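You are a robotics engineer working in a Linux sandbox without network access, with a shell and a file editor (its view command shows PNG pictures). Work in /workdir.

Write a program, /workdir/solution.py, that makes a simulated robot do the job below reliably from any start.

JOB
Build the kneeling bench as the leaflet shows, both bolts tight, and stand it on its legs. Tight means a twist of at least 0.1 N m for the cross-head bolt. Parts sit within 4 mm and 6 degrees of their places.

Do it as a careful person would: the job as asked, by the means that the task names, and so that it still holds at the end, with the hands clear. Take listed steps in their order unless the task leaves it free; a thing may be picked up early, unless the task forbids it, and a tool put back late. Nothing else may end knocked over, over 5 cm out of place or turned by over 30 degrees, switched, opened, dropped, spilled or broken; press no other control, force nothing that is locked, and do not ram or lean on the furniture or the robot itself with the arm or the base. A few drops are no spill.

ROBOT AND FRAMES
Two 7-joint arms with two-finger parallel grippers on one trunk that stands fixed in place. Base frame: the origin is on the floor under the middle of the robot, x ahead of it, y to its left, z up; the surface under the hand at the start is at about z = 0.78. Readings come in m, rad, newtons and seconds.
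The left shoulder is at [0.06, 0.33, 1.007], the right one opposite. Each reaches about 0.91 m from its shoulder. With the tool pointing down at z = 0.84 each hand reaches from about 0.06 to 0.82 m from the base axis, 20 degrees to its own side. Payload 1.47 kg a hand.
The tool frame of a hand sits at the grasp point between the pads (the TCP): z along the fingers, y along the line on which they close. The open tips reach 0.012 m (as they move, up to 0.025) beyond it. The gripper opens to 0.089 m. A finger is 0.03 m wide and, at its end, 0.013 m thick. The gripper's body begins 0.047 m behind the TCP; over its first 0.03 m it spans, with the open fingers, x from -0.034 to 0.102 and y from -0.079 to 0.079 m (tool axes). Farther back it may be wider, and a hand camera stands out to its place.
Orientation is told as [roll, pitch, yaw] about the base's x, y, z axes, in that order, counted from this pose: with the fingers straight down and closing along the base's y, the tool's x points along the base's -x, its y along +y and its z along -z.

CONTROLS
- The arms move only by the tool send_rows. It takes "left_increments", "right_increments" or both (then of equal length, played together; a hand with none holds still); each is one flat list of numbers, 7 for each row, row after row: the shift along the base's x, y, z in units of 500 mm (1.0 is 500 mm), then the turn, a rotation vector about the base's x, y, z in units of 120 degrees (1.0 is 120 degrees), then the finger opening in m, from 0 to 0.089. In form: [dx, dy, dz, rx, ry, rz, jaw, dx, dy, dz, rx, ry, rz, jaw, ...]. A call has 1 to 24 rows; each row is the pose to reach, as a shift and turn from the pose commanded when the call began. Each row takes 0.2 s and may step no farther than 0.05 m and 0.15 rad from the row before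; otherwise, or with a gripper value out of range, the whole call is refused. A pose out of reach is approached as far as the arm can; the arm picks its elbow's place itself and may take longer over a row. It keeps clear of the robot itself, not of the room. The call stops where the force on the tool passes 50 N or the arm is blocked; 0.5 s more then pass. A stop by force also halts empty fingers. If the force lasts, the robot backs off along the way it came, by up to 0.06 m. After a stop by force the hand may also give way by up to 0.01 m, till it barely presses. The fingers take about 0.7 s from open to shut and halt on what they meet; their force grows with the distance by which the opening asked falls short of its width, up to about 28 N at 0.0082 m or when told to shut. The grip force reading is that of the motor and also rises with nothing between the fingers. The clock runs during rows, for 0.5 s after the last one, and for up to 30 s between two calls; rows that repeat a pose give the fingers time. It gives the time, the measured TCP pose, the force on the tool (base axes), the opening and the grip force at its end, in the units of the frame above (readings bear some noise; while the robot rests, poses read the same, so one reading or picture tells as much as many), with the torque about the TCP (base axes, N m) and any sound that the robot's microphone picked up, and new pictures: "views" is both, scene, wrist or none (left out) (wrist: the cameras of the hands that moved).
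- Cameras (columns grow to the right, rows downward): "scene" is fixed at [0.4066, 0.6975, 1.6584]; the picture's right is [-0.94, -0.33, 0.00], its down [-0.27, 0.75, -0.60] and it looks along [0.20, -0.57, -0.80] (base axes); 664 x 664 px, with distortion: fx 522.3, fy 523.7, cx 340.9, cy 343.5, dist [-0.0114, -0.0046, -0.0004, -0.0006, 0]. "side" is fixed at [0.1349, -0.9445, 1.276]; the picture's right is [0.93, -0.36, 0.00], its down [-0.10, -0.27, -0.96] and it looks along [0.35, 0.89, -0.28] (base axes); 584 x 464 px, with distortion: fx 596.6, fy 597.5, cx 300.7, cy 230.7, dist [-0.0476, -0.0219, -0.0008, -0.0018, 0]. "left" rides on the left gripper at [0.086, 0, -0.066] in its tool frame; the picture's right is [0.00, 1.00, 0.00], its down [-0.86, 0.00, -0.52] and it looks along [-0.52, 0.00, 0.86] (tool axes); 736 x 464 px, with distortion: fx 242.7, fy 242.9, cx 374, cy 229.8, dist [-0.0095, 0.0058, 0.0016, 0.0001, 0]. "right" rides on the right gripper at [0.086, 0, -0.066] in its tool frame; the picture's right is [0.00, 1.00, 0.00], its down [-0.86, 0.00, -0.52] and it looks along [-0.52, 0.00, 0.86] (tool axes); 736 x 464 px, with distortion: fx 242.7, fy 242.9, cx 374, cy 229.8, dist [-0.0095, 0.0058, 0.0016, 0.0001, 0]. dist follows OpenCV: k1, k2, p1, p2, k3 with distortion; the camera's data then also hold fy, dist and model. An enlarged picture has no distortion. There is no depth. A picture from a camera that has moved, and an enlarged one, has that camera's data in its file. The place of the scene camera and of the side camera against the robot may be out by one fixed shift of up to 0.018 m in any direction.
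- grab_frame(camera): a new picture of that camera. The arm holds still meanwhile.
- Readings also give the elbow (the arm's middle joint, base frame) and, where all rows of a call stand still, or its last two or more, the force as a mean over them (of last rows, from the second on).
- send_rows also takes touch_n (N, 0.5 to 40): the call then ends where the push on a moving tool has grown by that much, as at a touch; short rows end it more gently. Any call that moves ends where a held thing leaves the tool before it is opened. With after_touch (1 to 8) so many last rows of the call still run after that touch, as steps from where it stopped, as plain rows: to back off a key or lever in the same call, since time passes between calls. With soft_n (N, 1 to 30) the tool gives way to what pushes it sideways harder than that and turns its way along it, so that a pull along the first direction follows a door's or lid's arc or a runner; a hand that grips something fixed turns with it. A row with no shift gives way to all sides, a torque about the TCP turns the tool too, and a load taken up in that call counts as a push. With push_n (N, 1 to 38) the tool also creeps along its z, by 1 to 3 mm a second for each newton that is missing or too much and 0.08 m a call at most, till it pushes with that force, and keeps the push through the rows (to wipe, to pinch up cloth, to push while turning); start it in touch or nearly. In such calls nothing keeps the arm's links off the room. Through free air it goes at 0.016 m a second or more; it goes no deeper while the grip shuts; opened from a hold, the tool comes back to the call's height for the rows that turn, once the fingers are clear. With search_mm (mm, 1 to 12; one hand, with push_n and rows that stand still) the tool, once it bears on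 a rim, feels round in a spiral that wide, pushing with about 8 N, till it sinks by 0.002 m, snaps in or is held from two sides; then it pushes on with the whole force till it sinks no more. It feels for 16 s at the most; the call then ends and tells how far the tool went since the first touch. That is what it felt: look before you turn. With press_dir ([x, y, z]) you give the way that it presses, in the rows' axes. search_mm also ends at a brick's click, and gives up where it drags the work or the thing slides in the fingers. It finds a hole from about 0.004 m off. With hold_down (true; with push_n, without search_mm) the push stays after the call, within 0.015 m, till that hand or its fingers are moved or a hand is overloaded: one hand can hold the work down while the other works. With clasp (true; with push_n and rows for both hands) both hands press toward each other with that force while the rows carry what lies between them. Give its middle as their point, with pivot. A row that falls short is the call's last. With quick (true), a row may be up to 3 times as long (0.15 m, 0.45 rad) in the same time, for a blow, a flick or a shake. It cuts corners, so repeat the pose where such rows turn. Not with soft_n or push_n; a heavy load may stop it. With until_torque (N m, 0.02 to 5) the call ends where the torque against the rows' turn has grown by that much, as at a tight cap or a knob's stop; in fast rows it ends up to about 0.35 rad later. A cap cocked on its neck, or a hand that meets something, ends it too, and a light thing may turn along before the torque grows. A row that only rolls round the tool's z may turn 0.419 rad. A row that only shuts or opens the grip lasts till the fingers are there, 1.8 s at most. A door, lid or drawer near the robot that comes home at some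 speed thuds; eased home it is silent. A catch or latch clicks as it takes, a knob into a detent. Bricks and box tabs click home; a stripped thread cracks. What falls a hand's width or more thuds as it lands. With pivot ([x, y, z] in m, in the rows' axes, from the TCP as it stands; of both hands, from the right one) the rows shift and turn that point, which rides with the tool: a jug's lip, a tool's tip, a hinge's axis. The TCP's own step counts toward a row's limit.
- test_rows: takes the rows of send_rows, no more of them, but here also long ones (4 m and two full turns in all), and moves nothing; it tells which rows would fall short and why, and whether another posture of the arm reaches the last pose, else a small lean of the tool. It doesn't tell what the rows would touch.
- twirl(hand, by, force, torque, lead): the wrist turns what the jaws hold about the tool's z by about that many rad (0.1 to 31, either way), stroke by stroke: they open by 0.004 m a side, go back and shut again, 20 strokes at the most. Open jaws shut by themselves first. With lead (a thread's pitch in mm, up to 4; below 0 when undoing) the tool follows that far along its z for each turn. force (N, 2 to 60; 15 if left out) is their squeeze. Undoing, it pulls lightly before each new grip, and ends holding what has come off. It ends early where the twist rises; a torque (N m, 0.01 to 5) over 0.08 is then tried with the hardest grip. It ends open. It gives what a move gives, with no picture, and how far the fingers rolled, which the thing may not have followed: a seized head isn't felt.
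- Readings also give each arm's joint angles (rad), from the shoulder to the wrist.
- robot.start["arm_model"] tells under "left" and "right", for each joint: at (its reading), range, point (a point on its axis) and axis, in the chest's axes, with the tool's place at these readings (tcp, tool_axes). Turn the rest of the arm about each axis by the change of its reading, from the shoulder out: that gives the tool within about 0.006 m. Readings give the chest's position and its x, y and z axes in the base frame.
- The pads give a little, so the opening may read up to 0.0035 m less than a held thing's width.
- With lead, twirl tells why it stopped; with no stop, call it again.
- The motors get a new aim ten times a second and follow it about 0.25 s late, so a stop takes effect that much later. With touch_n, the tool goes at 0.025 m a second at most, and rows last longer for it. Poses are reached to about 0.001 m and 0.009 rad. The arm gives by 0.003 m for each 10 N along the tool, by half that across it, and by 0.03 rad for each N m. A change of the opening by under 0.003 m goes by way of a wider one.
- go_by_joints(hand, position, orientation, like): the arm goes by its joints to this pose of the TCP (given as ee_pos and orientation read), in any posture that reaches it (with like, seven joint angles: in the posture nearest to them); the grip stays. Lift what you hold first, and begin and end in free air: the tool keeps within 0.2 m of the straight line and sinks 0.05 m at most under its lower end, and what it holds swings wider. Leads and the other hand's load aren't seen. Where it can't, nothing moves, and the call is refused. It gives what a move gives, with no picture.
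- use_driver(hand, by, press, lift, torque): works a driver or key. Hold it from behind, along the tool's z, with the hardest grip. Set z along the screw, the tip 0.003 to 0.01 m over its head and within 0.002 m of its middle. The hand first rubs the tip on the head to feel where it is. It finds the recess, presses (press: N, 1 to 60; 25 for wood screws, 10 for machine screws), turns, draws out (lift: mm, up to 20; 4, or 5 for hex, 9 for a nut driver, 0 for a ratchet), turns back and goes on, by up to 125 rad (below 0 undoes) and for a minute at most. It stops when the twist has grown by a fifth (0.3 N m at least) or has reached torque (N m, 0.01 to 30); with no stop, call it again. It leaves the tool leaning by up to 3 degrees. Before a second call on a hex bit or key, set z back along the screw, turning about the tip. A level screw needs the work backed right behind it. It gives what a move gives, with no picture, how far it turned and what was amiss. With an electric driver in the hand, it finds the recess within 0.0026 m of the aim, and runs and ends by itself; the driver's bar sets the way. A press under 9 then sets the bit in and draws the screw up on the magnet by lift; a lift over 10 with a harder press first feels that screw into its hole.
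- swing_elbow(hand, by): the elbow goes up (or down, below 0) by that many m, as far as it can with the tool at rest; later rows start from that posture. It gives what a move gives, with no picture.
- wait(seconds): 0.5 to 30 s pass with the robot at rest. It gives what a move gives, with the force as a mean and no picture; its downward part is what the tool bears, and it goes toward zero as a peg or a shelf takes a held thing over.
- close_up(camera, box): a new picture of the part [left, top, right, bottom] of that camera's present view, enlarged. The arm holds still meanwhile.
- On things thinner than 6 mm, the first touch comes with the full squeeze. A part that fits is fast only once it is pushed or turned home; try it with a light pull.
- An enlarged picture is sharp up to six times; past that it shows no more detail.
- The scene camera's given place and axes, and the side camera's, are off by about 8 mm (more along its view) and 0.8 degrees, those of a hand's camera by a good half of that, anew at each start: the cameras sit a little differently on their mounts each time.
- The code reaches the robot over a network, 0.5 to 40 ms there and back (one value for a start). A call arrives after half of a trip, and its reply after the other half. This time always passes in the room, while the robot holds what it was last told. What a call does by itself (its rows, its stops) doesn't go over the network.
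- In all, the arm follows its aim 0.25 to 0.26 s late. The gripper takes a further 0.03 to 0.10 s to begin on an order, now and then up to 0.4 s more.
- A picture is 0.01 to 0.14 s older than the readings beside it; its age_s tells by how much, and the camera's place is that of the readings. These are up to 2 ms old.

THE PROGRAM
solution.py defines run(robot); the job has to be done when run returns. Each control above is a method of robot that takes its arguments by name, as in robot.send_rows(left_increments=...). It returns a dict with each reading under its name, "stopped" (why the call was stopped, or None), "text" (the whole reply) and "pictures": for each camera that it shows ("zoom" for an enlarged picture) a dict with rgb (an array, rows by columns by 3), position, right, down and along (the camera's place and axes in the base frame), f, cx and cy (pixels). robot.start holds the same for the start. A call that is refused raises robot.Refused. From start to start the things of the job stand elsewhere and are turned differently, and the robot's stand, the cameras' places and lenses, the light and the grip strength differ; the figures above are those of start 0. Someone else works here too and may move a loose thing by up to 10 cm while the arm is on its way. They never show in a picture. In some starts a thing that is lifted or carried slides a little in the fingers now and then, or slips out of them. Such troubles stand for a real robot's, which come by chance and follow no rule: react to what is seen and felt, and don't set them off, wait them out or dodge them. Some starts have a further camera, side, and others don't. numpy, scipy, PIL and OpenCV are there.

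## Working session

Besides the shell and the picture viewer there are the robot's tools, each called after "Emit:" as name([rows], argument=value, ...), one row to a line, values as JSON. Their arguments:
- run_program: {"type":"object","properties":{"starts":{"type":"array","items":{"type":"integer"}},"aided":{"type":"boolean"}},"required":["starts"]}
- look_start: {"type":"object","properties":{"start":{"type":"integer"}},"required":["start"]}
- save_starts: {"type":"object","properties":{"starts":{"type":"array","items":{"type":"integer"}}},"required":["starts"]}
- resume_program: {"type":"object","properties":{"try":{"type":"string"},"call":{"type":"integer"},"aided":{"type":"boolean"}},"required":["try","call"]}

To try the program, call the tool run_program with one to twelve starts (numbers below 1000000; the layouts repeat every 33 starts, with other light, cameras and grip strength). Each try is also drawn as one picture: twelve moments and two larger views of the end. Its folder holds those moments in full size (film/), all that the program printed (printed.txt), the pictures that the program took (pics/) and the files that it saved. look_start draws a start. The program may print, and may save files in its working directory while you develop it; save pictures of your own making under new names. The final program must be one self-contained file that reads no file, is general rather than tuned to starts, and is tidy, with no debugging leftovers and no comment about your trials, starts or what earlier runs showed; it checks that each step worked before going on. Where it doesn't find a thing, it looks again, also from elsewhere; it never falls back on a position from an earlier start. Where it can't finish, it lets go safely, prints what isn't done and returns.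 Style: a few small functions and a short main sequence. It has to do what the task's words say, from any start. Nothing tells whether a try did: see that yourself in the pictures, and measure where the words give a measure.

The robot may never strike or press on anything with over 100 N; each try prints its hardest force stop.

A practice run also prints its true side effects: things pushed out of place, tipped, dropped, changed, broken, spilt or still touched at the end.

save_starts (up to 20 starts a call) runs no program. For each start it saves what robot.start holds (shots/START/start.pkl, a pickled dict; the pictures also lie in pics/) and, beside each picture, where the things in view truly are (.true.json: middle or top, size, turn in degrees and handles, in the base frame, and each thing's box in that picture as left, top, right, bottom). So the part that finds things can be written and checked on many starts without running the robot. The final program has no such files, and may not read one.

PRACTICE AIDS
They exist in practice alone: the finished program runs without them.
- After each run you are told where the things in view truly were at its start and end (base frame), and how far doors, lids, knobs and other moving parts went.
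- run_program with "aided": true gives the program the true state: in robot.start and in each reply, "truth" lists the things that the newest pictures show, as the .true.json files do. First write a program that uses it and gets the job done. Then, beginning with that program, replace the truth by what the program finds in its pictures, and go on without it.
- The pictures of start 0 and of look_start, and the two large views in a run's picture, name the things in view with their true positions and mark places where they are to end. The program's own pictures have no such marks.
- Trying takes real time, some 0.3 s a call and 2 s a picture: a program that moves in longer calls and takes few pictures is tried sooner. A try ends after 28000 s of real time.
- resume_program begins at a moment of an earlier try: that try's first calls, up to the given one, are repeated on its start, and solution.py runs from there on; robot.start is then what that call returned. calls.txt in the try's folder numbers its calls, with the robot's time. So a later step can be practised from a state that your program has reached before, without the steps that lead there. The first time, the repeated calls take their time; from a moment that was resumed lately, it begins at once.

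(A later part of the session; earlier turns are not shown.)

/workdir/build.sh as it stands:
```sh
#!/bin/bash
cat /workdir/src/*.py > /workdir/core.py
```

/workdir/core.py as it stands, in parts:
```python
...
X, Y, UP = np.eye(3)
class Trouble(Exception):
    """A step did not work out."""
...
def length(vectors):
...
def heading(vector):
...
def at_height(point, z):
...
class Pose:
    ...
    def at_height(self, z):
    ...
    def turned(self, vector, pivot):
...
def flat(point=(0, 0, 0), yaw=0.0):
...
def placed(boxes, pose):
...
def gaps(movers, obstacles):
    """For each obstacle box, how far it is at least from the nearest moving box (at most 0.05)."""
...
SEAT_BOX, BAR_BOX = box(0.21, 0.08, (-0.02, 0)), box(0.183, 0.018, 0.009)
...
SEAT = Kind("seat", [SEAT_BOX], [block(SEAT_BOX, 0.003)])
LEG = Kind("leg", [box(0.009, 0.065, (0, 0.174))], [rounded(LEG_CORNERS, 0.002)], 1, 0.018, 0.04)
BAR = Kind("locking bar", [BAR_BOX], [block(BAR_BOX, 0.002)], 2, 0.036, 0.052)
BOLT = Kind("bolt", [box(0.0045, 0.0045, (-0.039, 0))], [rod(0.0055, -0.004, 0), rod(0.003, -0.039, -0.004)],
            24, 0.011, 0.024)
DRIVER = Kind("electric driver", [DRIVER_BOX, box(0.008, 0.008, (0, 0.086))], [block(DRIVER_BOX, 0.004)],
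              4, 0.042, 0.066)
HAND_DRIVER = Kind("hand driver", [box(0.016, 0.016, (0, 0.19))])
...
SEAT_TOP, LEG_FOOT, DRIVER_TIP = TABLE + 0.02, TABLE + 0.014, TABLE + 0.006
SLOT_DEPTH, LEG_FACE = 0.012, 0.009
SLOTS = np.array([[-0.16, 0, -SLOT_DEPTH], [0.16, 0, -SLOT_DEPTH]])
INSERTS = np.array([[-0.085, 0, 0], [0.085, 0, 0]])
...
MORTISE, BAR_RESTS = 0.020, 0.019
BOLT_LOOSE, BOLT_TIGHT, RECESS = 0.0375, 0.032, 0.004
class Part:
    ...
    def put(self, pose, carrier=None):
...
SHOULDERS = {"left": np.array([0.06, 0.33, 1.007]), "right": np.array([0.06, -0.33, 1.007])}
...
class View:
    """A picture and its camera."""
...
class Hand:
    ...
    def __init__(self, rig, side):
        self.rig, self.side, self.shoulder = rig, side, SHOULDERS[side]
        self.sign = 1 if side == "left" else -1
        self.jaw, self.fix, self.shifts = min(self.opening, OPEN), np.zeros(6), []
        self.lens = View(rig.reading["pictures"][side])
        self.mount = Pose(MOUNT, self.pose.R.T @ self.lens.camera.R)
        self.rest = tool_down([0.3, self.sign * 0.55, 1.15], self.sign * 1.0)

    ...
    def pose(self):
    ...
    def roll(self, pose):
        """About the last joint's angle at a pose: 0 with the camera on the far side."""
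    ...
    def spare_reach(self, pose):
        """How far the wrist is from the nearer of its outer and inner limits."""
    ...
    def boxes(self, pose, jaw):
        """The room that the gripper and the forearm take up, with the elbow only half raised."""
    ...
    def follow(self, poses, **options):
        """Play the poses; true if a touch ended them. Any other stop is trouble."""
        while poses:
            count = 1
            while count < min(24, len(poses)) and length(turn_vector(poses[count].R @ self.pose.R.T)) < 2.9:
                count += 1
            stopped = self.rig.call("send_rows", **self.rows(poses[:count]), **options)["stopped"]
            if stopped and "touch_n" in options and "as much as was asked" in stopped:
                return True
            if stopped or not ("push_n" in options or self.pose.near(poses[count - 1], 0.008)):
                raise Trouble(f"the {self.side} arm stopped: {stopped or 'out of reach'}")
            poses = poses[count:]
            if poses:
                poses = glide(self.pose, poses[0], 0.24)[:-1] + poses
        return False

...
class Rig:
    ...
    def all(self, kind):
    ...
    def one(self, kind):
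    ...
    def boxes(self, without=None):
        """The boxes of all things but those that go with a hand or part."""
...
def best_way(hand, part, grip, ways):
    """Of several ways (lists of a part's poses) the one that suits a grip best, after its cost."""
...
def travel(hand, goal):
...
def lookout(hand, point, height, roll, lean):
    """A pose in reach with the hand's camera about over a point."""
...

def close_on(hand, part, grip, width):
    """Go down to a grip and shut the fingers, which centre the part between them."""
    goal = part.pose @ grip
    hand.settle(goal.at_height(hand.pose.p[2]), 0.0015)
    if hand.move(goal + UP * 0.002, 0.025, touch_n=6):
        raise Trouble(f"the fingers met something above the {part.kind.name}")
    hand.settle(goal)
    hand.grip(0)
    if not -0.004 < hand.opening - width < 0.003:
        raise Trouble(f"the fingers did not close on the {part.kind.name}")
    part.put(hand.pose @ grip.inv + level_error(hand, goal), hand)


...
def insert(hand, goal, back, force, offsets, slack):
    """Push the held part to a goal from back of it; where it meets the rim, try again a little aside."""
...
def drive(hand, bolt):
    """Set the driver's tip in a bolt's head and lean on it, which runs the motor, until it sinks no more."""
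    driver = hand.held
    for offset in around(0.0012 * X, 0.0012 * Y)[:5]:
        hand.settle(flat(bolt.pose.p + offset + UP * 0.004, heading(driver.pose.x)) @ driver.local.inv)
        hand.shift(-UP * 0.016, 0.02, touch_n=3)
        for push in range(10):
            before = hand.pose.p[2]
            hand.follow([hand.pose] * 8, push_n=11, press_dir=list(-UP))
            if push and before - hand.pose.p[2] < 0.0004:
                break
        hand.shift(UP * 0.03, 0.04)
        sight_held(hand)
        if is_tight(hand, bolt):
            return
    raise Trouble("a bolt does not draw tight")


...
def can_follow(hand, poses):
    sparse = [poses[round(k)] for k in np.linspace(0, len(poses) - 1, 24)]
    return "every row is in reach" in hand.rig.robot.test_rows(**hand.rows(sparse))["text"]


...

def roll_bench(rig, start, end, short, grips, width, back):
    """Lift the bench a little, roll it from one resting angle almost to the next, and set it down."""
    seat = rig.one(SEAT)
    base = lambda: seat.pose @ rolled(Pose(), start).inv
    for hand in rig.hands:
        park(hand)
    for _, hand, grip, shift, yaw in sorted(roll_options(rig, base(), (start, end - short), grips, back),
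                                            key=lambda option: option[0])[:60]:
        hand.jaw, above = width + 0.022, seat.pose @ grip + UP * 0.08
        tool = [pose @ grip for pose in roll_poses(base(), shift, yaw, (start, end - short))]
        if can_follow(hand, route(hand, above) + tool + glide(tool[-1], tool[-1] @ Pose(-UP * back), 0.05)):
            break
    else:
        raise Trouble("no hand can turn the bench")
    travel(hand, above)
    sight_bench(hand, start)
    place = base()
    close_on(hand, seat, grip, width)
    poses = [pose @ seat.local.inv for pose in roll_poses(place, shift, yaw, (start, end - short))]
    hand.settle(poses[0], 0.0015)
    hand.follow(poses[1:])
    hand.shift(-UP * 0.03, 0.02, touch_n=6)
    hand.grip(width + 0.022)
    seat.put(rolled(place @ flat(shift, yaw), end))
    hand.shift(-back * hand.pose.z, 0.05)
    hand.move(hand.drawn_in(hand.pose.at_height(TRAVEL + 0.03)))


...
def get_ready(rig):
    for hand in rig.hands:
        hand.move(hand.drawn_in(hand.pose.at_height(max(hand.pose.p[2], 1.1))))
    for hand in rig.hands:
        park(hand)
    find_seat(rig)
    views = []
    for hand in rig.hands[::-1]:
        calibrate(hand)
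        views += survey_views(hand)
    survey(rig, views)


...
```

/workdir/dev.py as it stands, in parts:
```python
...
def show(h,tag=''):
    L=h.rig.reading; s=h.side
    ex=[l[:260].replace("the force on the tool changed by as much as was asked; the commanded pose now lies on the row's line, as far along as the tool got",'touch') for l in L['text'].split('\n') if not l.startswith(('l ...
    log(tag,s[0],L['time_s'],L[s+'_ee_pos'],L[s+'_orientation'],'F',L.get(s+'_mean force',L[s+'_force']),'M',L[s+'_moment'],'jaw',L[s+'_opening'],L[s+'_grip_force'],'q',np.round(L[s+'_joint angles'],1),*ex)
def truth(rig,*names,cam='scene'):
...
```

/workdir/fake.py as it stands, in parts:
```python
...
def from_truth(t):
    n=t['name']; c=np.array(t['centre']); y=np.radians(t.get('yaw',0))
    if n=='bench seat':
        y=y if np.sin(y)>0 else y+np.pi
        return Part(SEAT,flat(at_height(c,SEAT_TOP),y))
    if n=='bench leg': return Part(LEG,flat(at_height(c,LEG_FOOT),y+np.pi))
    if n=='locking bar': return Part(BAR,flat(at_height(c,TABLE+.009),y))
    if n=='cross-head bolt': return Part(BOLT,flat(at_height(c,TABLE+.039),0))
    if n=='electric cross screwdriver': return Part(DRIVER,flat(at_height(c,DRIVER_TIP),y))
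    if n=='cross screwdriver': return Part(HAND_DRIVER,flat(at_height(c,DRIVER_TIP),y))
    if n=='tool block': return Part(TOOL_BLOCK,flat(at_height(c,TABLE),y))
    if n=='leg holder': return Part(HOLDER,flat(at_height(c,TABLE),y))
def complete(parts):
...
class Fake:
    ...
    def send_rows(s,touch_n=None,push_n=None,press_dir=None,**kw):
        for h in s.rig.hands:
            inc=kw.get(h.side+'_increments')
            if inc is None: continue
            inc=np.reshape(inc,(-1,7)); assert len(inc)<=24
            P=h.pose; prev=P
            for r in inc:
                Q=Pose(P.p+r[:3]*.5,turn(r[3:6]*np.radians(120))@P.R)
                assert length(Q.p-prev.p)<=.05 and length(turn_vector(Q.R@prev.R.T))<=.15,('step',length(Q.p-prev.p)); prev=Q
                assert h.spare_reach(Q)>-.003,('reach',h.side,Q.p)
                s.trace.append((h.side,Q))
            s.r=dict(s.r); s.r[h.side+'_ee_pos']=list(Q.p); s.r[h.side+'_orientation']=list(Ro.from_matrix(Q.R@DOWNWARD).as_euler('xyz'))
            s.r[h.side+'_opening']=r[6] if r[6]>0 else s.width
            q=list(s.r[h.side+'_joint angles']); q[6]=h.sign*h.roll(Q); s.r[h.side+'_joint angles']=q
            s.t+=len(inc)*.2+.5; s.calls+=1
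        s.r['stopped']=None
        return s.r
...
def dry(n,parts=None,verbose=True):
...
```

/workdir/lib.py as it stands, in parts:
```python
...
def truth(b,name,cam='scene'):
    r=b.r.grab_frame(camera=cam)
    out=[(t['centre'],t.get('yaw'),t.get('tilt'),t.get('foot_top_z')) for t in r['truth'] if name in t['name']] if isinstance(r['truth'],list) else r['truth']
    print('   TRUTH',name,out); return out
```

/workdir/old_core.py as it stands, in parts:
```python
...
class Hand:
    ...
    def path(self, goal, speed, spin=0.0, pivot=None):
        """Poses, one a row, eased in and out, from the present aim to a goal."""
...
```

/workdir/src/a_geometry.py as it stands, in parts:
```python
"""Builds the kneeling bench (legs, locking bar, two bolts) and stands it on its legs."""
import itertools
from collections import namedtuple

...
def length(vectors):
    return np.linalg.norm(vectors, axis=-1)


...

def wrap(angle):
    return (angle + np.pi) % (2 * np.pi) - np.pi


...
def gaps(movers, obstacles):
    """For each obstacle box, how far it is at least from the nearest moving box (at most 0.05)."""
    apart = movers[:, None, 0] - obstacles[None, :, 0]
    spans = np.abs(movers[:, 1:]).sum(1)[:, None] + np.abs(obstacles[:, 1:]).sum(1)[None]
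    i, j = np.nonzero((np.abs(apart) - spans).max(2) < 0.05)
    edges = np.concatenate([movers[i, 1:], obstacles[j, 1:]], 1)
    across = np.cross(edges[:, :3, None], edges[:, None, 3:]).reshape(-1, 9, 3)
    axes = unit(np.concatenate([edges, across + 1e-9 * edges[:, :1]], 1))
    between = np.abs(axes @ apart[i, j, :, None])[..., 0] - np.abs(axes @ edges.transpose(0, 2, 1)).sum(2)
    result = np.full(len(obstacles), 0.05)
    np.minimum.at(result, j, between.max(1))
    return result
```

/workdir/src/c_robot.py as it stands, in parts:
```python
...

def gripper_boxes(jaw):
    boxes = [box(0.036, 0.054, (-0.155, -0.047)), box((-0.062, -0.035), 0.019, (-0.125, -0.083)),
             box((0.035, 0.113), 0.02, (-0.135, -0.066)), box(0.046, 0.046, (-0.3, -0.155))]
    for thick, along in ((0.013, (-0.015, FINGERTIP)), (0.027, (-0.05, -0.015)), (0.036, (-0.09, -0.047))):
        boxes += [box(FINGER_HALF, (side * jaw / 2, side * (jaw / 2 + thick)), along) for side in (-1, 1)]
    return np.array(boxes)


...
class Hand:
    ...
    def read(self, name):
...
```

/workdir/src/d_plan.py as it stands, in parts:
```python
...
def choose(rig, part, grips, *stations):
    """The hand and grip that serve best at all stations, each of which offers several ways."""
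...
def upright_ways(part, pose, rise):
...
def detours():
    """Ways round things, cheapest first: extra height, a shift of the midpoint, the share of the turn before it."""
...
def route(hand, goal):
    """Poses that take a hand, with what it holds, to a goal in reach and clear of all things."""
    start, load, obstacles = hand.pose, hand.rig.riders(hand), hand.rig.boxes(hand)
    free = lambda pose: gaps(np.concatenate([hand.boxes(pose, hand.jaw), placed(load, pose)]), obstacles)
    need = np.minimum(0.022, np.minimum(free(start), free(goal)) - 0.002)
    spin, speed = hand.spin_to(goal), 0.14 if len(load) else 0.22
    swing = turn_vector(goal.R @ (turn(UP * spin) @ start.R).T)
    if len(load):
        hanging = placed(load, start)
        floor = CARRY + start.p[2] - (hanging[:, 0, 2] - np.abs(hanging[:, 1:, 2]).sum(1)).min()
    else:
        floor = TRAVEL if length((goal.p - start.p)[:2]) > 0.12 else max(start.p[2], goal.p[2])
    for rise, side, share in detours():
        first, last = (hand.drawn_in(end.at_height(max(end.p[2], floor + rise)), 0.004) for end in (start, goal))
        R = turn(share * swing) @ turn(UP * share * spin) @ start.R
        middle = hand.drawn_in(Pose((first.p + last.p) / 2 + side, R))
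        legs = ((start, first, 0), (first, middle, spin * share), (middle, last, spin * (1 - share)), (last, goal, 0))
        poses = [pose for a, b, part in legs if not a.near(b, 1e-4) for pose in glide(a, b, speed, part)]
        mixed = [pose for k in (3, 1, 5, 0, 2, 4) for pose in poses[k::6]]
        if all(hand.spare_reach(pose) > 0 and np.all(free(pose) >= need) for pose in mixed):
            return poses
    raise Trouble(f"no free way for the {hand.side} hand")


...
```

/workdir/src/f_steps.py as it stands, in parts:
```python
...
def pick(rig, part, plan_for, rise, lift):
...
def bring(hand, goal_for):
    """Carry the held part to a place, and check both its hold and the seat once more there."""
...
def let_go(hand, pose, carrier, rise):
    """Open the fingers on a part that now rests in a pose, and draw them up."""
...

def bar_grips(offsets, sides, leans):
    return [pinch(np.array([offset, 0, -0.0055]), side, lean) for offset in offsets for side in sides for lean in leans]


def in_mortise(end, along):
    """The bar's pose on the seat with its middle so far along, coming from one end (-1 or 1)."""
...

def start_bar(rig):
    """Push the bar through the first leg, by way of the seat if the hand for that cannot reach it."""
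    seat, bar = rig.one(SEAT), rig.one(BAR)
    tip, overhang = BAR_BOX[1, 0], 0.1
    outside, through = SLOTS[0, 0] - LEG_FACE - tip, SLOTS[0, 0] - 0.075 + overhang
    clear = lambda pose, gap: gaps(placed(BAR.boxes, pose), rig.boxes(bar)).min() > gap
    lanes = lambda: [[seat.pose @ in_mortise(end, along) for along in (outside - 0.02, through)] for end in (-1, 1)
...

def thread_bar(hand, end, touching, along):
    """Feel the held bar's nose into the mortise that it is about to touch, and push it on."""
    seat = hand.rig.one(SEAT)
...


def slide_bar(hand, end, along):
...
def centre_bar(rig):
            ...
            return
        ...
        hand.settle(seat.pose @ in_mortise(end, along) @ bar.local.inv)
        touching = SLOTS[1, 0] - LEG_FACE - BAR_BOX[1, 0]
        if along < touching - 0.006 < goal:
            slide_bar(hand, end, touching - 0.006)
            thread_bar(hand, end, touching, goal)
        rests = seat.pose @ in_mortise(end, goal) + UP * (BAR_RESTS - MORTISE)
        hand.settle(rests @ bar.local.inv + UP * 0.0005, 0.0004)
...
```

```bash
cd /workdir && python - <<'EOF'
s=open('src/a_geometry.py').read()
s=s.replace("import itertools\n","import functools\nimport itertools\n")
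s=s.replace("    return np.linalg.norm(vectors, axis=-1)","    return np.sqrt(np.square(vectors).sum(-1))")
s=s.replace('''def wrap(angle):''','''def cross(a, b):
    return a[..., [1, 2, 0]] * b[..., [2, 0, 1]] - a[..., [2, 0, 1]] * b[..., [1, 2, 0]]


def wrap(angle):''').replace("np.cross(","cross(")
open('src/a_geometry.py','w').write(s)
s=open('src/c_robot.py').read()
s=s.replace("def gripper_boxes","@functools.lru_cache\ndef gripper_boxes").replace("np.cross(","cross(")
open('src/c_robot.py','w').write(s)
EOF
./build.sh; (python fake.py 0 2 3 4 5 7 8 9 10 > /tmp/a.txt & python fake.py 11 12 13 14 15 16 17 18 19 > /tmp/b.txt; wait); cat /tmp/a.txt /tmp/b.txt | sed 's/ ln0.00//g'
```

```text
0 ok t=340 calls=145 cpu=8 leg:l r0.6 s66 | leg:l ln0.15 r0.7 s58 | loc:l r-0.2 s153 | loc:r ln0.18 r1.5 s174 | loc:r ln0.05 r0.8 s190 | loc:r r0.8 s164 | bol:l r-0.0 s151 | bol:l r0.0 s71 | ele:l r-0.2 s249 | sea:r r0.7 s141 | sea:r ln0.10 r0.8 s93
2 FAIL Trouble('no free way for the right hand') t=66 calls=28 cpu=6 leg:l r0.6 s190 | leg:l r0.7 s153
3 ok t=344 calls=146 cpu=10 leg:l r0.2 s148 | leg:l r0.3 s131 | loc:l ln0.20 r0.1 s210 | loc:r ln0.18 r1.5 s230 | loc:r ln0.05 r0.9 s227 | loc:r r0.8 s250 | bol:l r-0.1 s56 | bol:l ln0.15 r0.1 s55 | ele:l r-0.7 s240 | sea:r r0.8 s238 | sea:r ln0.10 r0.9 s185
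4 ok t=342 calls=147 cpu=11 leg:l ln0.15 r0.2 s61 | leg:l ln0.15 r0.3 s46 | loc:l ln0.20 r0.0 s71 | loc:r ln0.18 r1.6 s156 | loc:r ln0.05 r0.9 s160 | loc:r r0.8 s135 | bol:r ln0.15 r-0.5 s52 | bol:l r-1.5 s56 | ele:l r-0.3 s157 | sea:l r-1.1 s195 | sea:l ln0.10 r-1.2 s135
5 ok t=343 calls=147 cpu=12 leg:l r0.4 s126 | leg:l r0.5 s97 | loc:l ln0.20 r0.7 s213 | loc:r ln0.18 r1.4 s251 | loc:r ln0.05 r0.8 s229 | loc:r r0.7 s253 | bol:l ln0.15 r-1.0 s86 | bol:l ln0.45 r-1.9 s233 | ele:l r0.5 s155 | sea:r r0.7 s230 | sea:r ln0.10 r0.8 s180
7 ok t=335 calls=143 cpu=11 leg:l r-0.1 s74 | leg:l r-0.0 s79 | loc:l ln0.20 r-0.1 s164 | loc:r ln0.18 r2.0 s248 | loc:r ln0.05 r0.8 s194 | loc:r r0.8 s168 | bol:l r0.3 s106 | bol:l ln0.30 r0.1 s36 | ele:l r-0.0 s170 | sea:r r0.7 s145 | sea:r ln0.10 r0.8 s97
8 ok t=347 calls=148 cpu=12 leg:l r0.5 s148 | leg:l r0.6 s113 | loc:l r0.1 s232 | loc:r ln0.18 r1.1 s250 | loc:r ln0.05 r0.9 s187 | loc:l r-0.7 s200 | bol:l r-0.0 s241 | bol:l r-0.0 s112 | ele:l r-0.5 s161 | sea:r r0.7 s234 | sea:l ln0.10 r-0.8 s246
9 ok t=336 calls=146 cpu=11 leg:l r0.2 s99 | leg:l r0.3 s81 | loc:l ln0.20 r-1.2 s120 | loc:r ln0.18 r1.3 s146 | loc:r ln0.05 r0.8 s195 | loc:r r0.7 s168 | bol:r r0.8 s83 | bol:l ln0.30 r2.4 s165 | ele:l r0.4 s234 | sea:r r0.7 s143 | sea:r ln0.10 r0.7 s97
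10 ok t=335 calls=144 cpu=8 leg:l r0.2 s67 | leg:l ln0.15 r0.4 s87 | loc:l ln0.20 r-0.0 s156 | loc:r ln0.18 r1.5 s181 | loc:r ln0.05 r0.8 s188 | loc:r r0.8 s163 | bol:r r1.1 s49 | bol:l ln0.30 r0.3 s58 | ele:l r0.1 s209 | sea:r r0.8 s140 | sea:r ln0.10 r0.8 s91
11 ok t=335 calls=144 cpu=9 leg:l r0.6 s139 | leg:l r0.7 s101 | loc:l r-0.2 s200 | loc:r ln0.18 r1.1 s106 | loc:r ln0.05 r0.6 s193 | loc:r r0.5 s162 | bol:l r-0.8 s152 | bol:l r0.5 s237 | ele:l r-0.5 s196 | sea:r r0.5 s134 | sea:r ln0.10 r0.6 s94
12 ok t=334 calls=144 cpu=10 leg:l r0.0 s126 | leg:l r0.1 s121 | loc:l r0.1 s183 | loc:r ln0.18 r1.3 s250 | loc:r ln0.05 r0.7 s210 | loc:r r0.6 s239 | bol:r r0.1 s127 | bol:r ln0.15 r-0.2 s80 | ele:l r0.2 s185 | sea:r r0.6 s245 | sea:r ln0.10 r0.7 s197
13 ok t=339 calls=144 cpu=10 leg:l ln0.15 r-0.2 s103 | leg:l r-0.0 s67 | loc:l r0.4 s134 | loc:r ln0.18 r2.0 s219 | loc:r ln0.05 r0.8 s168 | loc:r r0.7 s141 | bol:l r0.0 s90 | bol:l r1.1 s131 | ele:l r0.3 s212 | sea:r r0.7 s117 | sea:r ln0.27 r0.9 s117
14 ok t=332 calls=138 cpu=12 leg:l r0.6 s106 | leg:l r0.6 s68 | loc:r ln0.18 r2.2 s36 | loc:r ln0.05 r1.0 s163 | loc:l r-0.7 s236 | bol:l r0.6 s217 | bol:l ln0.45 r-1.6 s247 | ele:l r-0.6 s152 | sea:l r-0.7 s224 | sea:l ln0.10 r-0.8 s175
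15 ok t=334 calls=139 cpu=10 leg:l r0.2 s184 | leg:l r0.3 s168 | loc:r ln0.18 r2.1 s23 | loc:r ln0.05 r0.9 s187 | loc:l r-0.6 s186 | bol:l r0.0 s157 | bol:r r0.8 s104 | ele:l r0.4 s181 | sea:r r0.8 s233 | sea:l ln0.10 r-0.7 s248
16 ok t=339 calls=145 cpu=10 leg:l ln0.15 r0.6 s95 | leg:l ln0.15 r-2.4 s54 | loc:l ln0.20 r-0.1 s174 | loc:r ln0.18 r1.5 s140 | loc:r ln0.05 r0.8 s160 | loc:r r0.7 s133 | bol:l r1.0 s58 | bol:l ln0.30 r-0.1 s45 | ele:l r-0.6 s240 | sea:r r0.7 s109 | sea:r ln0.27 r0.8 s109
17 ok t=319 calls=136 cpu=12 leg:r r-0.7 s143 | leg:r r-0.6 s186 | loc:r ln0.18 r2.2 s215 | loc:r ln0.05 r1.3 s73 | loc:l r-0.5 s159 | bol:r r-0.1 s97 | bol:r r-0.7 s186 | ele:r r-1.0 s117 | sea:l r-0.4 s144 | sea:l ln0.10 r-0.5 s107
18 ok t=333 calls=140 cpu=11 leg:l r0.4 s92 | leg:r ln0.15 r2.5 s90 | loc:r ln0.18 r2.2 s39 | loc:r ln0.05 r1.2 s191 | loc:l r-0.6 s214 | bol:r r1.2 s168 | bol:r ln0.15 r0.9 s55 | ele:l r0.3 s174 | sea:l r-0.6 s202 | sea:l ln0.10 r-0.7 s156
19 FAIL Trouble('no hand can get at the locking bar') t=58 calls=26 cpu=1 leg:r ln0.15 r-0.7 s86 | leg:r r-0.6 s96
```

```bash
cd /workdir && cat > /tmp/t.py <<'EOF'
import sys; sys.path.insert(0,'/workdir')
import fake,core,traceback
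from core import *
o=core.choose
def ch(rig,part,grips,*st):
    p=o(rig,part,grips,*st)
    if part.kind is BAR:
        print('choose',len(grips),[len(s) for s in st],round(p.cost,1),p.hand and p.hand.side,np.round((rig.one(SEAT).pose.inv@st[0][0][0]).p,3),round(heading((rig.one(SEAT).pose.inv@st[0][0][0]).x),2))
        if p.hand is None and len(st[1]): 
            for h in rig.hands: print('   ',h.side,[round(best_way(h,part,grips[0][0],s)[0],1) for s in st],[ (round(h.roll(w[0]@grips[0][0]),2),round(h.spare_reach(w[0]@grips[0][0]),3)) for s in st for w in s])
    return p
core.choose=ch
fake.dry(int(sys.argv[1]))
EOF
python /tmp/t.py 19 | head -24; python /tmp/t.py 2 | head -5;  python /tmp/t.py 6 | grep choose | head -22
```

```text
choose 1 [2, 1] inf None [ 0.312 -0.124 -0.011] -1.47
    left [inf, inf] [(np.float64(3.04), np.float64(-0.029)), (np.float64(-0.07), np.float64(-0.327)), (np.float64(-0.85), np.float64(-0.291))]
    right [inf, np.float64(1.8)] [(np.float64(2.07), np.float64(0.081)), (np.float64(-0.75), np.float64(-0.104)), (np.float64(-0.86), np.float64(0.149))]
choose 1 [2, 1] 9.0 right [-0.     0.02   0.009] 0.8
choose 1 [2, 1] 5.4 right [-0.     0.02   0.009] 0.95
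choose 1 [2, 1] 4.5 right [-0.     0.02   0.009] 1.1
choose 1 [2, 1] 4.7 right [-0.     0.04   0.009] 0.8
choose 1 [2, 1] 4.1 right [-0.     0.04   0.009] 0.95
choose 1 [2, 1] 3.8 right [-0.     0.04   0.009] 1.1
choose 1 [2, 1] inf None [-0.     0.04   0.009] -0.8
    left [np.float64(3.3), inf] [(np.float64(-1.98), np.float64(0.059)), (np.float64(0.82), np.float64(-0.108)), (np.float64(-0.85), np.float64(-0.291))]
    right [inf, np.float64(1.8)] [(np.float64(2.91), np.float64(0.023)), (np.float64(-0.1), np.float64(0.194)), (np.float64(-0.86), np.float64(0.149))]
choose 18 [2, 2] inf None [ 0.312 -0.124 -0.011] -1.47
    left [inf, inf] [(np.float64(-0.08), np.float64(-0.177)), (np.float64(3.06), np.float64(-0.177)), (np.float64(2.87), np.float64(-0.014)), (np.float64(-0.27), np.float64(-0.014))]
    right [inf, np.float64(6.7)] [(np.float64(-0.89), np.float64(-0.002)), (np.float64(2.25), np.float64(-0.002)), (np.float64(1.76), np.float64(0.167)), (np.float64(-1.38), np.float64(0.167))]
19 FAIL Trouble('no hand can get at the locking bar') t=58 calls=26 cpu=1 leg:r ln0.15 r-0.7 s86 | leg:r ln0.00 r-0.6 s96
choose 1 [2, 1] 11.7 right [ 0.258 -0.213 -0.011] -1.57
choose 1 [2, 1] 11.7 right [ 0.258 -0.213 -0.011] -1.57
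2 FAIL Trouble('no free way for the right hand') t=66 calls=28 cpu=7 leg:l ln0.00 r0.6 s190 | leg:l ln0.00 r0.7 s153
choose 1 [2, 1] inf None [ 0.291 -0.253 -0.011] -1.5
choose 1 [2, 1] 9.2 right [0.    0.02  0.009] 0.8
choose 1 [2, 1] 5.6 right [0.    0.02  0.009] 0.95
choose 1 [2, 1] 5.0 right [0.    0.04  0.009] 0.8
choose 1 [2, 1] 4.4 right [0.    0.04  0.009] 0.95
choose 1 [2, 1] 4.0 right [0.    0.04  0.009] 1.1
choose 1 [2, 1] inf None [0.    0.04  0.009] -0.8
choose 1 [2, 1] 5.9 right [0.    0.04  0.009] -0.95
choose 18 [2, 2] 14.7 left [ 0.291 -0.253 -0.011] -1.5
choose 1 [2, 1] 4.4 right [0.    0.04  0.009] -2.19
choose 2 [1, 1] 6.9 right [-0.135  0.     0.018] 0.0
choose 2 [1, 1] 3.3 right [-0.017 -0.     0.019] 0.0
```

```bash
cd /workdir && python - <<'EOF'
s=open('src/f_steps.py').read()
a=s.index('def start_bar(rig):'); b=s.index('def thread_bar')
s=s[:a]+'''def crowding(rig, pose):
    """How close the bar would come to other things in a pose; infinite if it would touch them."""
    free = gaps(placed(BAR.boxes, pose), rig.boxes(rig.one(BAR)))
    return np.sum((0.01 / free) ** 2) if free.min() > 0.005 else np.inf


def plan_threading(rig, source):
    """The hand and grip that take the bar from a pose and push it in from one end of the seat."""
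    seat, bar = rig.one(SEAT), rig.one(BAR)
    lanes = [[seat.pose @ in_mortise(end, along) for along in (FIRST_LEG - 0.02, THROUGH)] for end in (-1, 1)]
    return choose(rig, bar, bar_grips([-OVERHANG], [np.pi], [-0.18]), upright_ways(bar, source, 0.06),
                  [lane for lane in lanes if crowding(rig, lane[0]) < np.inf])


def pass_bar(rig):
    """Lay the bar across the seat, where the hand that is to thread it can take it."""
    seat, bar = rig.one(SEAT), rig.one(BAR)
    grips = [(grip, cost + 30 * abs(grip.p[0]))
             for grip, cost in bar_grips((0, -0.04, -0.08), (0, np.pi), (0, 0.2, -0.2, 0.35))]
    plan_to = lambda spot: choose(rig, bar, grips, upright_ways(bar, bar.pose, 0.06),
                                  upright_ways(bar, seat.pose @ spot, 0.05))

    def cost(spot):
        onward = crowding(rig, seat.pose @ spot + UP * 0.012) + plan_threading(rig, seat.pose @ spot).cost
        return onward + plan_to(spot).cost if onward < np.inf else np.inf

    spot = min((flat([0, y, 0.009], yaw) for y in (0.025, 0.045) for yaw in (0.85, 1.0, 1.15, np.pi / 2, -1.0)), key=cost)
    plan = pick(rig, bar, lambda: plan_to(spot), 0.06, 0.05)
    spot = seat.pose.inv @ plan.ways[1][0]
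    bring(plan.hand, lambda: seat.pose @ spot + UP * 0.045)
    insert(plan.hand, seat.pose @ spot, UP * 0.008, 3, [np.zeros(3)], 0.006)
    let_go(plan.hand, seat.pose @ spot, None, 0.06)


def start_bar(rig):
    """Push the bar through the first leg until its nose rests on the seat."""
    seat, bar = rig.one(SEAT), rig.one(BAR)
    if plan_threading(rig, bar.pose).cost > 8:
        pass_bar(rig)
    plan = pick(rig, bar, lambda: plan_threading(rig, bar.pose), 0.06, 0.035)
    hand, end = plan.hand, np.sign((seat.pose.inv @ plan.ways[1][0]).p[0])
    bring(hand, lambda: seat.pose @ in_mortise(end, FIRST_LEG - 0.02))
    thread_bar(hand, end, FIRST_LEG, THROUGH)
    droop = np.arctan2(BAR_RESTS - 0.009, THROUGH - FIRST_LEG - 2 * LEG_FACE)
    rests = seat.pose @ in_mortise(end, THROUGH) + UP * (BAR_RESTS - MORTISE)
    let_go(hand, rests.turned(rests.y * droop, seat.pose @ [end * (0.16 - LEG_FACE), 0, 0.01]), seat, 0.06)


'''+s[b:]
s=s.replace('''def bar_grips(''','''# Places of the bar's middle along the seat: its nose meets the first leg, the first push ends, it meets the second.
FIRST_LEG, THROUGH, SECOND_LEG = -0.352, -0.135, -0.032
OVERHANG = 0.1


def bar_grips(''')
s=s.replace('''        touching = SLOTS[1, 0] - LEG_FACE - BAR_BOX[1, 0]
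        if along < touching - 0.006 < goal:
            slide_bar(hand, end, touching - 0.006)
            thread_bar(hand, end, touching, goal)
''','''        if along < SECOND_LEG - 0.006:
            slide_bar(hand, end, min(goal, SECOND_LEG - 0.006))
        if along < SECOND_LEG < goal:
            thread_bar(hand, end, SECOND_LEG, goal)
''')
open('src/f_steps.py','w').write(s)
s=open('src/d_plan.py').read()
s=s.replace('''    need = np.minimum(0.022, np.minimum(free(start), free(goal)) - 0.002)
''','''    at_ends = np.minimum(free(start), free(goal)) - 0.002
''').replace('''    for rise, side, share in detours():
''','''    for margin, (rise, side, share) in itertools.product((0.022, 0.008), detours()):
        need = np.minimum(margin, at_ends)
''')
open('src/d_plan.py','w').write(s)
EOF
./build.sh; (python fake.py 2 14 > /tmp/a.txt & python fake.py 19 6 > /tmp/b.txt; wait); cat /tmp/a.txt /tmp/b.txt | sed 's/ ln0.00//g'
```

```text
2 ok t=350 calls=149 cpu=12 leg:l r0.6 s190 | leg:l r0.7 s153 | loc:l r0.1 s237 | loc:r ln0.18 r1.1 s250 | loc:r ln0.05 r0.7 s180 | loc:r r0.7 s208 | bol:l r-1.1 s195 | bol:r r-0.5 s62 | ele:l r-0.7 s180 | sea:r r0.6 s232 | sea:l ln0.10 r-0.7 s245
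14 ok t=355 calls=149 cpu=13 leg:l r0.6 s106 | leg:l r0.6 s68 | loc:l ln0.20 r0.2 s208 | loc:r ln0.18 r1.5 s154 | loc:r ln0.05 r1.0 s163 | loc:l r-0.7 s236 | bol:l r0.6 s217 | bol:l ln0.45 r-1.6 s247 | ele:l r-0.6 s152 | sea:l r-0.7 s224 | sea:l ln0.10 r-0.8 s175
19 FAIL Trouble('no hand can get at the locking bar') t=58 calls=26 cpu=2 leg:r ln0.15 r-0.7 s86 | leg:r r-0.6 s96
6 ok t=340 calls=145 cpu=13 leg:l r0.3 s160 | leg:l r0.5 s134 | loc:l ln0.20 r0.0 s172 | loc:r ln0.18 r1.4 s239 | loc:r ln0.05 r0.7 s233 | loc:r r0.7 s248 | bol:l r0.1 s127 | bol:l r-0.9 s163 | ele:l r-0.3 s178 | sea:r r0.6 s222 | sea:r ln0.10 r0.7 s176
```

```bash
cd /workdir && cat > /tmp/t2.py <<'EOF'
import sys; sys.path.insert(0,'/workdir')
import fake,core
from core import *
np.set_printoptions(precision=3,suppress=True,linewidth=200)
def pb(rig):
    bar=rig.one(BAR); h=rig.hands[1]; print(bar.pose.p,heading(bar.pose.x),[(p.kind.name,p.pose.p) for p in rig.parts if p.kind in (BOLT,DRIVER,HAND_DRIVER)])
    names=[p.kind.name for p in rig.parts for _ in p.kind.boxes]
    for g,c in bar_grips((0,-.04,-.08),(0,np.pi),(0,.2,.35)):
        for w in upright_ways(bar,bar.pose,.06):
            P=[x@g for x in w]; f=gaps(np.concatenate([h.boxes(p,.052) for p in P]),rig.boxes())
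            if abs(h.roll(P[0]))<2.7: print(g.p,round(h.roll(P[0]),1),np.array([h.spare_reach(p) for p in P]),names[f.argmin()],f.min().round(4))
    raise Trouble('x')
core.pass_bar=pb
fake.dry(19)
EOF
python /tmp/t2.py
```

```text
[ 0.776 -0.216  0.789] -0.7330382858376184 [('bolt', array([ 0.719, -0.24 ,  0.819])), ('bolt', array([ 0.692, -0.261,  0.819])), ('electric driver', array([ 0.729, -0.092,  0.786])), ('hand driver', array([ 0.784, -0.154,  0.786]))]
[0.    0.    0.019] -0.9 [-0.002 -0.005 -0.009] tool block -0.0278
[0.    0.    0.019] 2.3 [-0.002 -0.005 -0.009] tool block -0.0278
[-0.005  0.     0.022] -1.0 [0.031 0.028 0.025] tool block -0.0278
[-0.005  0.     0.022] 2.3 [-0.038 -0.041 -0.045] tool block -0.0278
[-0.008  0.     0.023] -1.0 [0.053 0.051 0.048] tool block -0.0294
[-0.008  0.     0.023] 2.4 [-0.066 -0.069 -0.073] tool block -0.0278
[0.    0.    0.019] 2.3 [-0.002 -0.005 -0.009] tool block -0.0278
[0.    0.    0.019] -0.9 [-0.002 -0.005 -0.009] tool block -0.0278
[ 0.005 -0.     0.022] 2.3 [-0.038 -0.041 -0.045] tool block -0.0278
[ 0.005 -0.     0.022] -1.0 [0.031 0.028 0.025] tool block -0.0278
[ 0.008 -0.     0.023] 2.4 [-0.066 -0.069 -0.073] tool block -0.0278
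[ 0.008 -0.     0.023] -1.0 [0.053 0.051 0.048] tool block -0.0294
[-0.04   0.     0.019] -0.9 [0.023 0.02  0.015] hand driver -0.0275
[-0.04   0.     0.019] 2.3 [-0.028 -0.03  -0.034] table 0.0035
[-0.045  0.     0.022] -1.0 [0.053 0.051 0.047] tool block -0.0278
[-0.045  0.     0.022] 2.3 [-0.065 -0.068 -0.073] table 0.0035
[-0.048  0.     0.023] -1.0 [0.074 0.072 0.068] tool block -0.0294
[-0.048  0.     0.023] 2.4 [-0.095 -0.098 -0.102] table 0.0035
[-0.04   0.     0.019] 2.2 [0.023 0.02  0.015] hand driver -0.0275
[-0.04   0.     0.019] -0.8 [-0.028 -0.03  -0.034] table 0.0035
[-0.035 -0.     0.022] 2.3 [-0.012 -0.015 -0.019] tool block -0.0278
[-0.035 -0.     0.022] -0.9 [0.007 0.005 0.001] hand driver -0.012
[-0.032 -0.     0.023] 2.3 [-0.039 -0.042 -0.046] tool block -0.0294
[-0.032 -0.     0.023] -0.9 [0.03  0.028 0.025] hand driver -0.02
[-0.08   0.     0.019] -1.0 [0.046 0.042 0.038] tool block -0.027
[-0.08   0.     0.019] 2.3 [-0.054 -0.057 -0.061] table 0.0035
[-0.085  0.     0.022] -1.1 [0.074 0.071 0.067] tool block -0.0278
[-0.085  0.     0.022] 2.4 [-0.094 -0.097 -0.101] table 0.0035
[-0.088  0.     0.023] -1.1 [0.093 0.091 0.087] tool block -0.0294
[-0.088  0.     0.023] 2.4 [-0.124 -0.127 -0.131] table 0.0035
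[-0.08   0.     0.019] 2.2 [0.046 0.042 0.038] tool block -0.027
[-0.08   0.     0.019] -0.8 [-0.054 -0.057 -0.061] table 0.0035
[-0.075 -0.     0.022] 2.2 [0.013 0.01  0.005] tool block -0.0278
[-0.075 -0.     0.022] -0.9 [-0.018 -0.021 -0.024] table 0.0035
[-0.072 -0.     0.023] 2.3 [-0.012 -0.015 -0.02 ] tool block -0.0294
[-0.072 -0.     0.023] -0.9 [0.006 0.004 0.001] hand driver -0.012
19 FAIL Trouble('x') t=58 calls=26 cpu=1 leg:r ln0.15 r-0.7 s86 | leg:r ln0.00 r-0.6 s96
```

```bash
cd /workdir && cat > spy.py <<'EOF'
"""development wrapper: logs calls, keeps the truth, records what the perception saw"""
import os,sys,pickle,time,copy,traceback
import numpy as np, cv2
import core
from core import *
np.set_printoptions(precision=4,suppress=True,linewidth=220)
LOG=open('log.txt','w') if '/runs/' in os.getcwd() else sys.stdout
NAMES={'seat':'bench seat','leg':'bench leg','locking bar':'locking bar','bolt':'cross-head bolt','electric driver':'electric cross screwdriver'}
CENTRE={'seat':[0,0,-.01],'leg':[0,0,.087],'locking bar':[0,0,0],'bolt':[0,0,-.0195],'electric driver':[0,0,.153]}
class Spy:
    def __init__(s,robot):
        s._r=robot; s.start=robot.start; s.truth=robot.start.get('truth',[]); s.all=list(s.truth); s.n=0; s.t=0; s.Refused=robot.Refused; s.views=[]; s.k=0
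    def __getattr__(s,name):
        f=getattr(s._r,name)
        def call(**kw):
            r=f(**kw); s.n+=1; s.t=r.get('time_s',s.t)
            if r.get('pictures'): s.truth=r.get('truth',[]); s.all+=s.truth
            if name=='send_rows':
                h='left' if 'left_increments' in kw else 'right'
                ex=[l[:150] for l in r['text'].split('\n') if not l.startswith(('left_','right_','chest','time_s','left joints','right joints','stops so far','truth'))]
                ex=[l.replace("the force on the tool changed by as much as was asked",'touch')[:60] if 'as much as was' in l else l for l in ex]
                if ex or 'push_n' in kw or 'touch_n' in kw:
                    log('    ',h[0],{k:v for k,v in kw.items() if 'incr' not in k and k!='press_dir'},r[h+'_ee_pos'],'F',r.get(h+'_mean force',r[h+'_force']),'M',r[h+'_moment'],'jaw',r[h+'_opening'],*ex)
            if name=='test_rows' and 'every row' not in r['text']: log('     test',r['text'][:170].replace('\n',' '))
            return r
        return call
SPY=None
def log(*a): print(f'{SPY.n:3d} {SPY.t:5.1f}' if SPY else '',*a,file=LOG,flush=True)
def true_of(part,truth=None):
    c=part.pose@CENTRE[part.kind.name]
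    T=[t for t in (SPY.truth if truth is None else truth) if t['name']==NAMES[part.kind.name]]
    return min(T,key=lambda t:length(np.array(t['centre'])-c),default=None)
def err(part):
    t=true_of(part)
    return 'unseen' if t is None else f"err {np.round((part.pose@CENTRE[part.kind.name]-t['centre'])*1000,1)} yaw {np.degrees(heading(part.pose.x)):.1f}/{t['yaw']} tilt {np.degrees(np.arccos(min(1,part.pose.z[2]))):.1f}/{t['tilt']}"
def state(rig):
    idx=lambda c: None if c is None else c.side if isinstance(c,Hand) else rig.parts.index(c)
    return dict(parts=[(p.kind.name,p.local.p,p.local.R,idx(p.carrier)) for p in rig.parts],
                reading={k:v for k,v in rig.reading.items() if k not in('pictures','truth','text','arm_model')},
                hands={h.side:(h.fix.copy(),h.jaw) for h in rig.hands})
def pack(v):
    d=dict(v.__dict__); d={k:d[k] for k in('rgb','mounted','f','centre','dist','size','camera')}
    d['rgb']=cv2.imencode('.png',d['rgb'],[cv2.IMWRITE_PNG_COMPRESSION,1])[1]
    for k in('mounted','camera'): d[k]=(d[k].p,d[k].R)
    return d
def record(kind,rig,hand,part,views,before=None,truth=None,**extra):
    os.makedirs('rec',exist_ok=True); SPY.k+=1
    pickle.dump(dict(kind=kind,side=hand and hand.side,part=part and rig.parts.index(part),views=[pack(v) for v in views],state=before or state(rig),after=state(rig),truth=SPY.truth if truth is None else truth,**extra),
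                open(f"rec/{SPY.k:03d}_{kind}_{part.kind.name.split()[-1] if part else ''}.pkl",'wb'))
def trace(*names):
    for name in names:
        def wrap_(f,name=name):
            def g(*a,**k):
                try: return f(*a,**k)
                finally: log(name,*[x.side if isinstance(x,Hand) else x.kind.name for x in a if isinstance(x,(Hand,Part))],*[f'{x.pose.p} lean {np.arccos(min(1,-x.pose.z[2])):.2f} roll {x.roll(x.pose):.1f} q7 {x.read("joint angles")[6]:.1f} jaw {x.opening}' for x in a[:1] if isinstance(x,Hand)])
            return g
        setattr(core,name,wrap_(getattr(core,name)))
def run(robot):
    global SPY
    SPY=Spy(robot); t=time.time()
    try: core.run(SPY); log('END')
    except Exception as e:
        log('FAIL',traceback.format_exc()[-900:]); print('FAIL',repr(e),[f.name for f in traceback.extract_tb(e.__traceback__)][2:])
    print(f'sim {SPY.t:.0f} real {time.time()-t:.0f}')
EOF
cat > stubs.py <<'EOF'
import spy,core
from spy import *
from fake import from_truth,complete
def corners(part): return np.concatenate([b[0]+np.array(list(itertools.product((-1,1),repeat=3)))@b[1:] for b in part.boxes])
def both(hand,part,m=.02):
    v=[hand.look()]; T=list(spy.SPY.truth)
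    if part.kind in (BOLT,): v.append(hand.look(corners(part),m))
    elif part.kind is DRIVER: v.append(hand.look([part.pose.p,part.pose@[0,0,.09]],.025))
    elif part.kind is LEG and part.carrier is hand:
        c=corners(part); c=c[np.argsort(c[:,2])[:4]]; v.append(hand.look(c[np.argsort(-(c@hand.pose.x))[:2]],.025))
    spy.SPY.truth=T+spy.SPY.truth
    return v
def find_seat(rig):
    views=[];T=[]
    for cam in rig.robot.start['pictures']:
        views.append(rig.hands[cam=='right'].look() if cam in SHOULDERS else View(rig.robot.grab_frame(camera=cam)['pictures'][cam])); T+=spy.SPY.truth
    rig.parts.append(from_truth([t for t in spy.SPY.all if t['name']=='bench seat'][-1]))
    record('find_seat',rig,None,None,views,truth=T,cams=list(rig.robot.start['pictures']))
old_cal=core.calibrate
def calibrate(hand):
    seen=[]; ol=hand.look
    def look(*a): seen.append(ol(*a)); return seen[-1]
    hand.look=look; b=state(hand.rig); r,n=old_cal(hand); del hand.look
    log('cal',hand.side,n,r.x,'rms',np.sqrt(np.mean(r.fun[:2*n]**2)).round(2),err(hand.rig.one(SEAT))); record('cal',hand.rig,hand,None,seen,b)
def survey(rig,views):
    T={}
    for t in spy.SPY.all[::-1]:
        if sum(1 for k in T if k[0]==t['name'])<(2 if t['name'] in('bench leg','cross-head bolt') else 1) and all(k[0]!=t['name'] or length(np.array(k[1])-t['centre'])>.012 for k in T): T[(t['name'],tuple(t['centre']))]=t
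    new=[p for p in map(from_truth,T.values()) if p and p.kind is not SEAT]
    rig.parts=complete(rig.parts+new); log('survey',[(p.kind.name,p.pose.p[:2].tolist()) for p in rig.parts[2:]],[(t['name'],t['centre']) for t in T.values() if 'mat' in t['name'] or 'leaf' in t['name']])
    fixed=[View(rig.robot.grab_frame(camera=c)['pictures'][c]) for c in('scene',)]
    record('survey',rig,None,None,views+fixed,truth=list(T.values()))
def sight(hand,part):
    b=state(hand.rig); v=both(hand,part); log('sight',part.kind.name,err(part)); t=true_of(part)
    if t is None or length(part.pose@CENTRE[part.kind.name]-t['centre'])>.04:
        hand.rig.robot.grab_frame(camera='scene'); t=true_of(part) or t
    d=t['centre']-part.pose@CENTRE[part.kind.name]
    if length(d)>.004: log('MOVED',part.kind.name,d,t); print('moved',part.kind.name,np.round(d,3),t['tilt'])
    if not part.carrier:
        per=2*np.pi/part.kind.turns; dy=0 if part.kind is BOLT else (np.radians(t['yaw'])+(np.pi if part.kind is LEG else 0)-heading(part.pose.x)+per/2)%per-per/2
        part.put(flat(part.pose.p+d*[1,1,0],heading(part.pose.x)+dy))
    record('sight',hand.rig,hand,part,v,b)
def sight_held(hand):
    part=hand.held; b=state(hand.rig); v=both(hand,part,.008); log('held',part.kind.name,err(part),'jaw',hand.opening); t=true_of(part)
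    d=t['centre']-part.pose@CENTRE[part.kind.name] if t else np.zeros(3)
    if length(d)>.002:
        log('SLID',d,t); print('slid',part.kind.name,np.round(d,3),t['tilt']); part.put(part.pose+d,hand)
    record('held',hand.rig,hand,part,v,b)
    if length(d)>.04 or t is None: raise Trouble('lost')
def sight_seat(hand):
    seat=hand.rig.one(SEAT); b=state(hand.rig); v=[hand.look()]; log('seat',err(seat)); t=true_of(seat)
    if t and length(t['centre']-seat.pose@[0,0,-.01])>.002: print('seat moved',err(seat)); log('MOVED seat'); seat.put(from_truth(t).pose)
    record('seat',hand.rig,hand,seat,v,b)
def overview(hand):
    seat=hand.rig.one(SEAT); travel(hand,lookout(hand,seat.pose.p,1.03,0,.3)); v=[hand.look()]; T=spy.SPY.truth
    v.append(hand.look(seat.pose@(INSERTS+UP*.03),.03)); spy.SPY.truth=T
    return v
def confirm(hand,part):
    b=state(hand.rig); v=both(hand,part); log('confirm',part.kind.name,err(part)); record('confirm',hand.rig,hand,part,v,b)
def sight_bar(hand):
    bar=hand.rig.one(BAR); v=overview(hand); b=state(hand.rig); log('bar',err(bar)); t=true_of(bar); d=t['centre']-bar.pose.p
    if length(d)>.0014: bar.put(bar.pose+(d@bar.pose.x)*bar.pose.x,bar.carrier)
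    record('bar',hand.rig,hand,bar,v,b)
def sight_bench(hand,angle):
    seat=hand.rig.one(SEAT); b=state(hand.rig); v=[hand.look()]; log('bench',err(seat)); t=true_of(seat); d=t['centre']-seat.pose@[0,0,-.01]
    if length(d)>.002: seat.put(seat.pose+d*[1,1,0])
    record('bench',hand.rig,hand,seat,v,b,angle=angle)
def is_tight(hand,bolt):
    b=state(hand.rig); v=[hand.look(bolt.pose.p,.02)]; t=true_of(bolt); log('tight?',t['centre'],t['foot_top_z'],t['yaw']); record('tight',hand.rig,hand,bolt,v,b)
    if t['foot_top_z'][1]<.8335: bolt.put(bolt.pose.at_height(SEAT_TOP+BOLT_TIGHT),bolt.carrier); return True
for n in 'find_seat calibrate survey sight sight_held sight_seat confirm sight_bar sight_bench is_tight'.split(): setattr(core,n,globals()[n])
trace('close_on','let_go','insert','drive','roll_bench')
EOF
cat > solution.py <<'EOF'
import sys; sys.path.insert(0,'/workdir')
import stubs
from spy import run
EOF
python -c "import solution"
```

```text
(no output)
```

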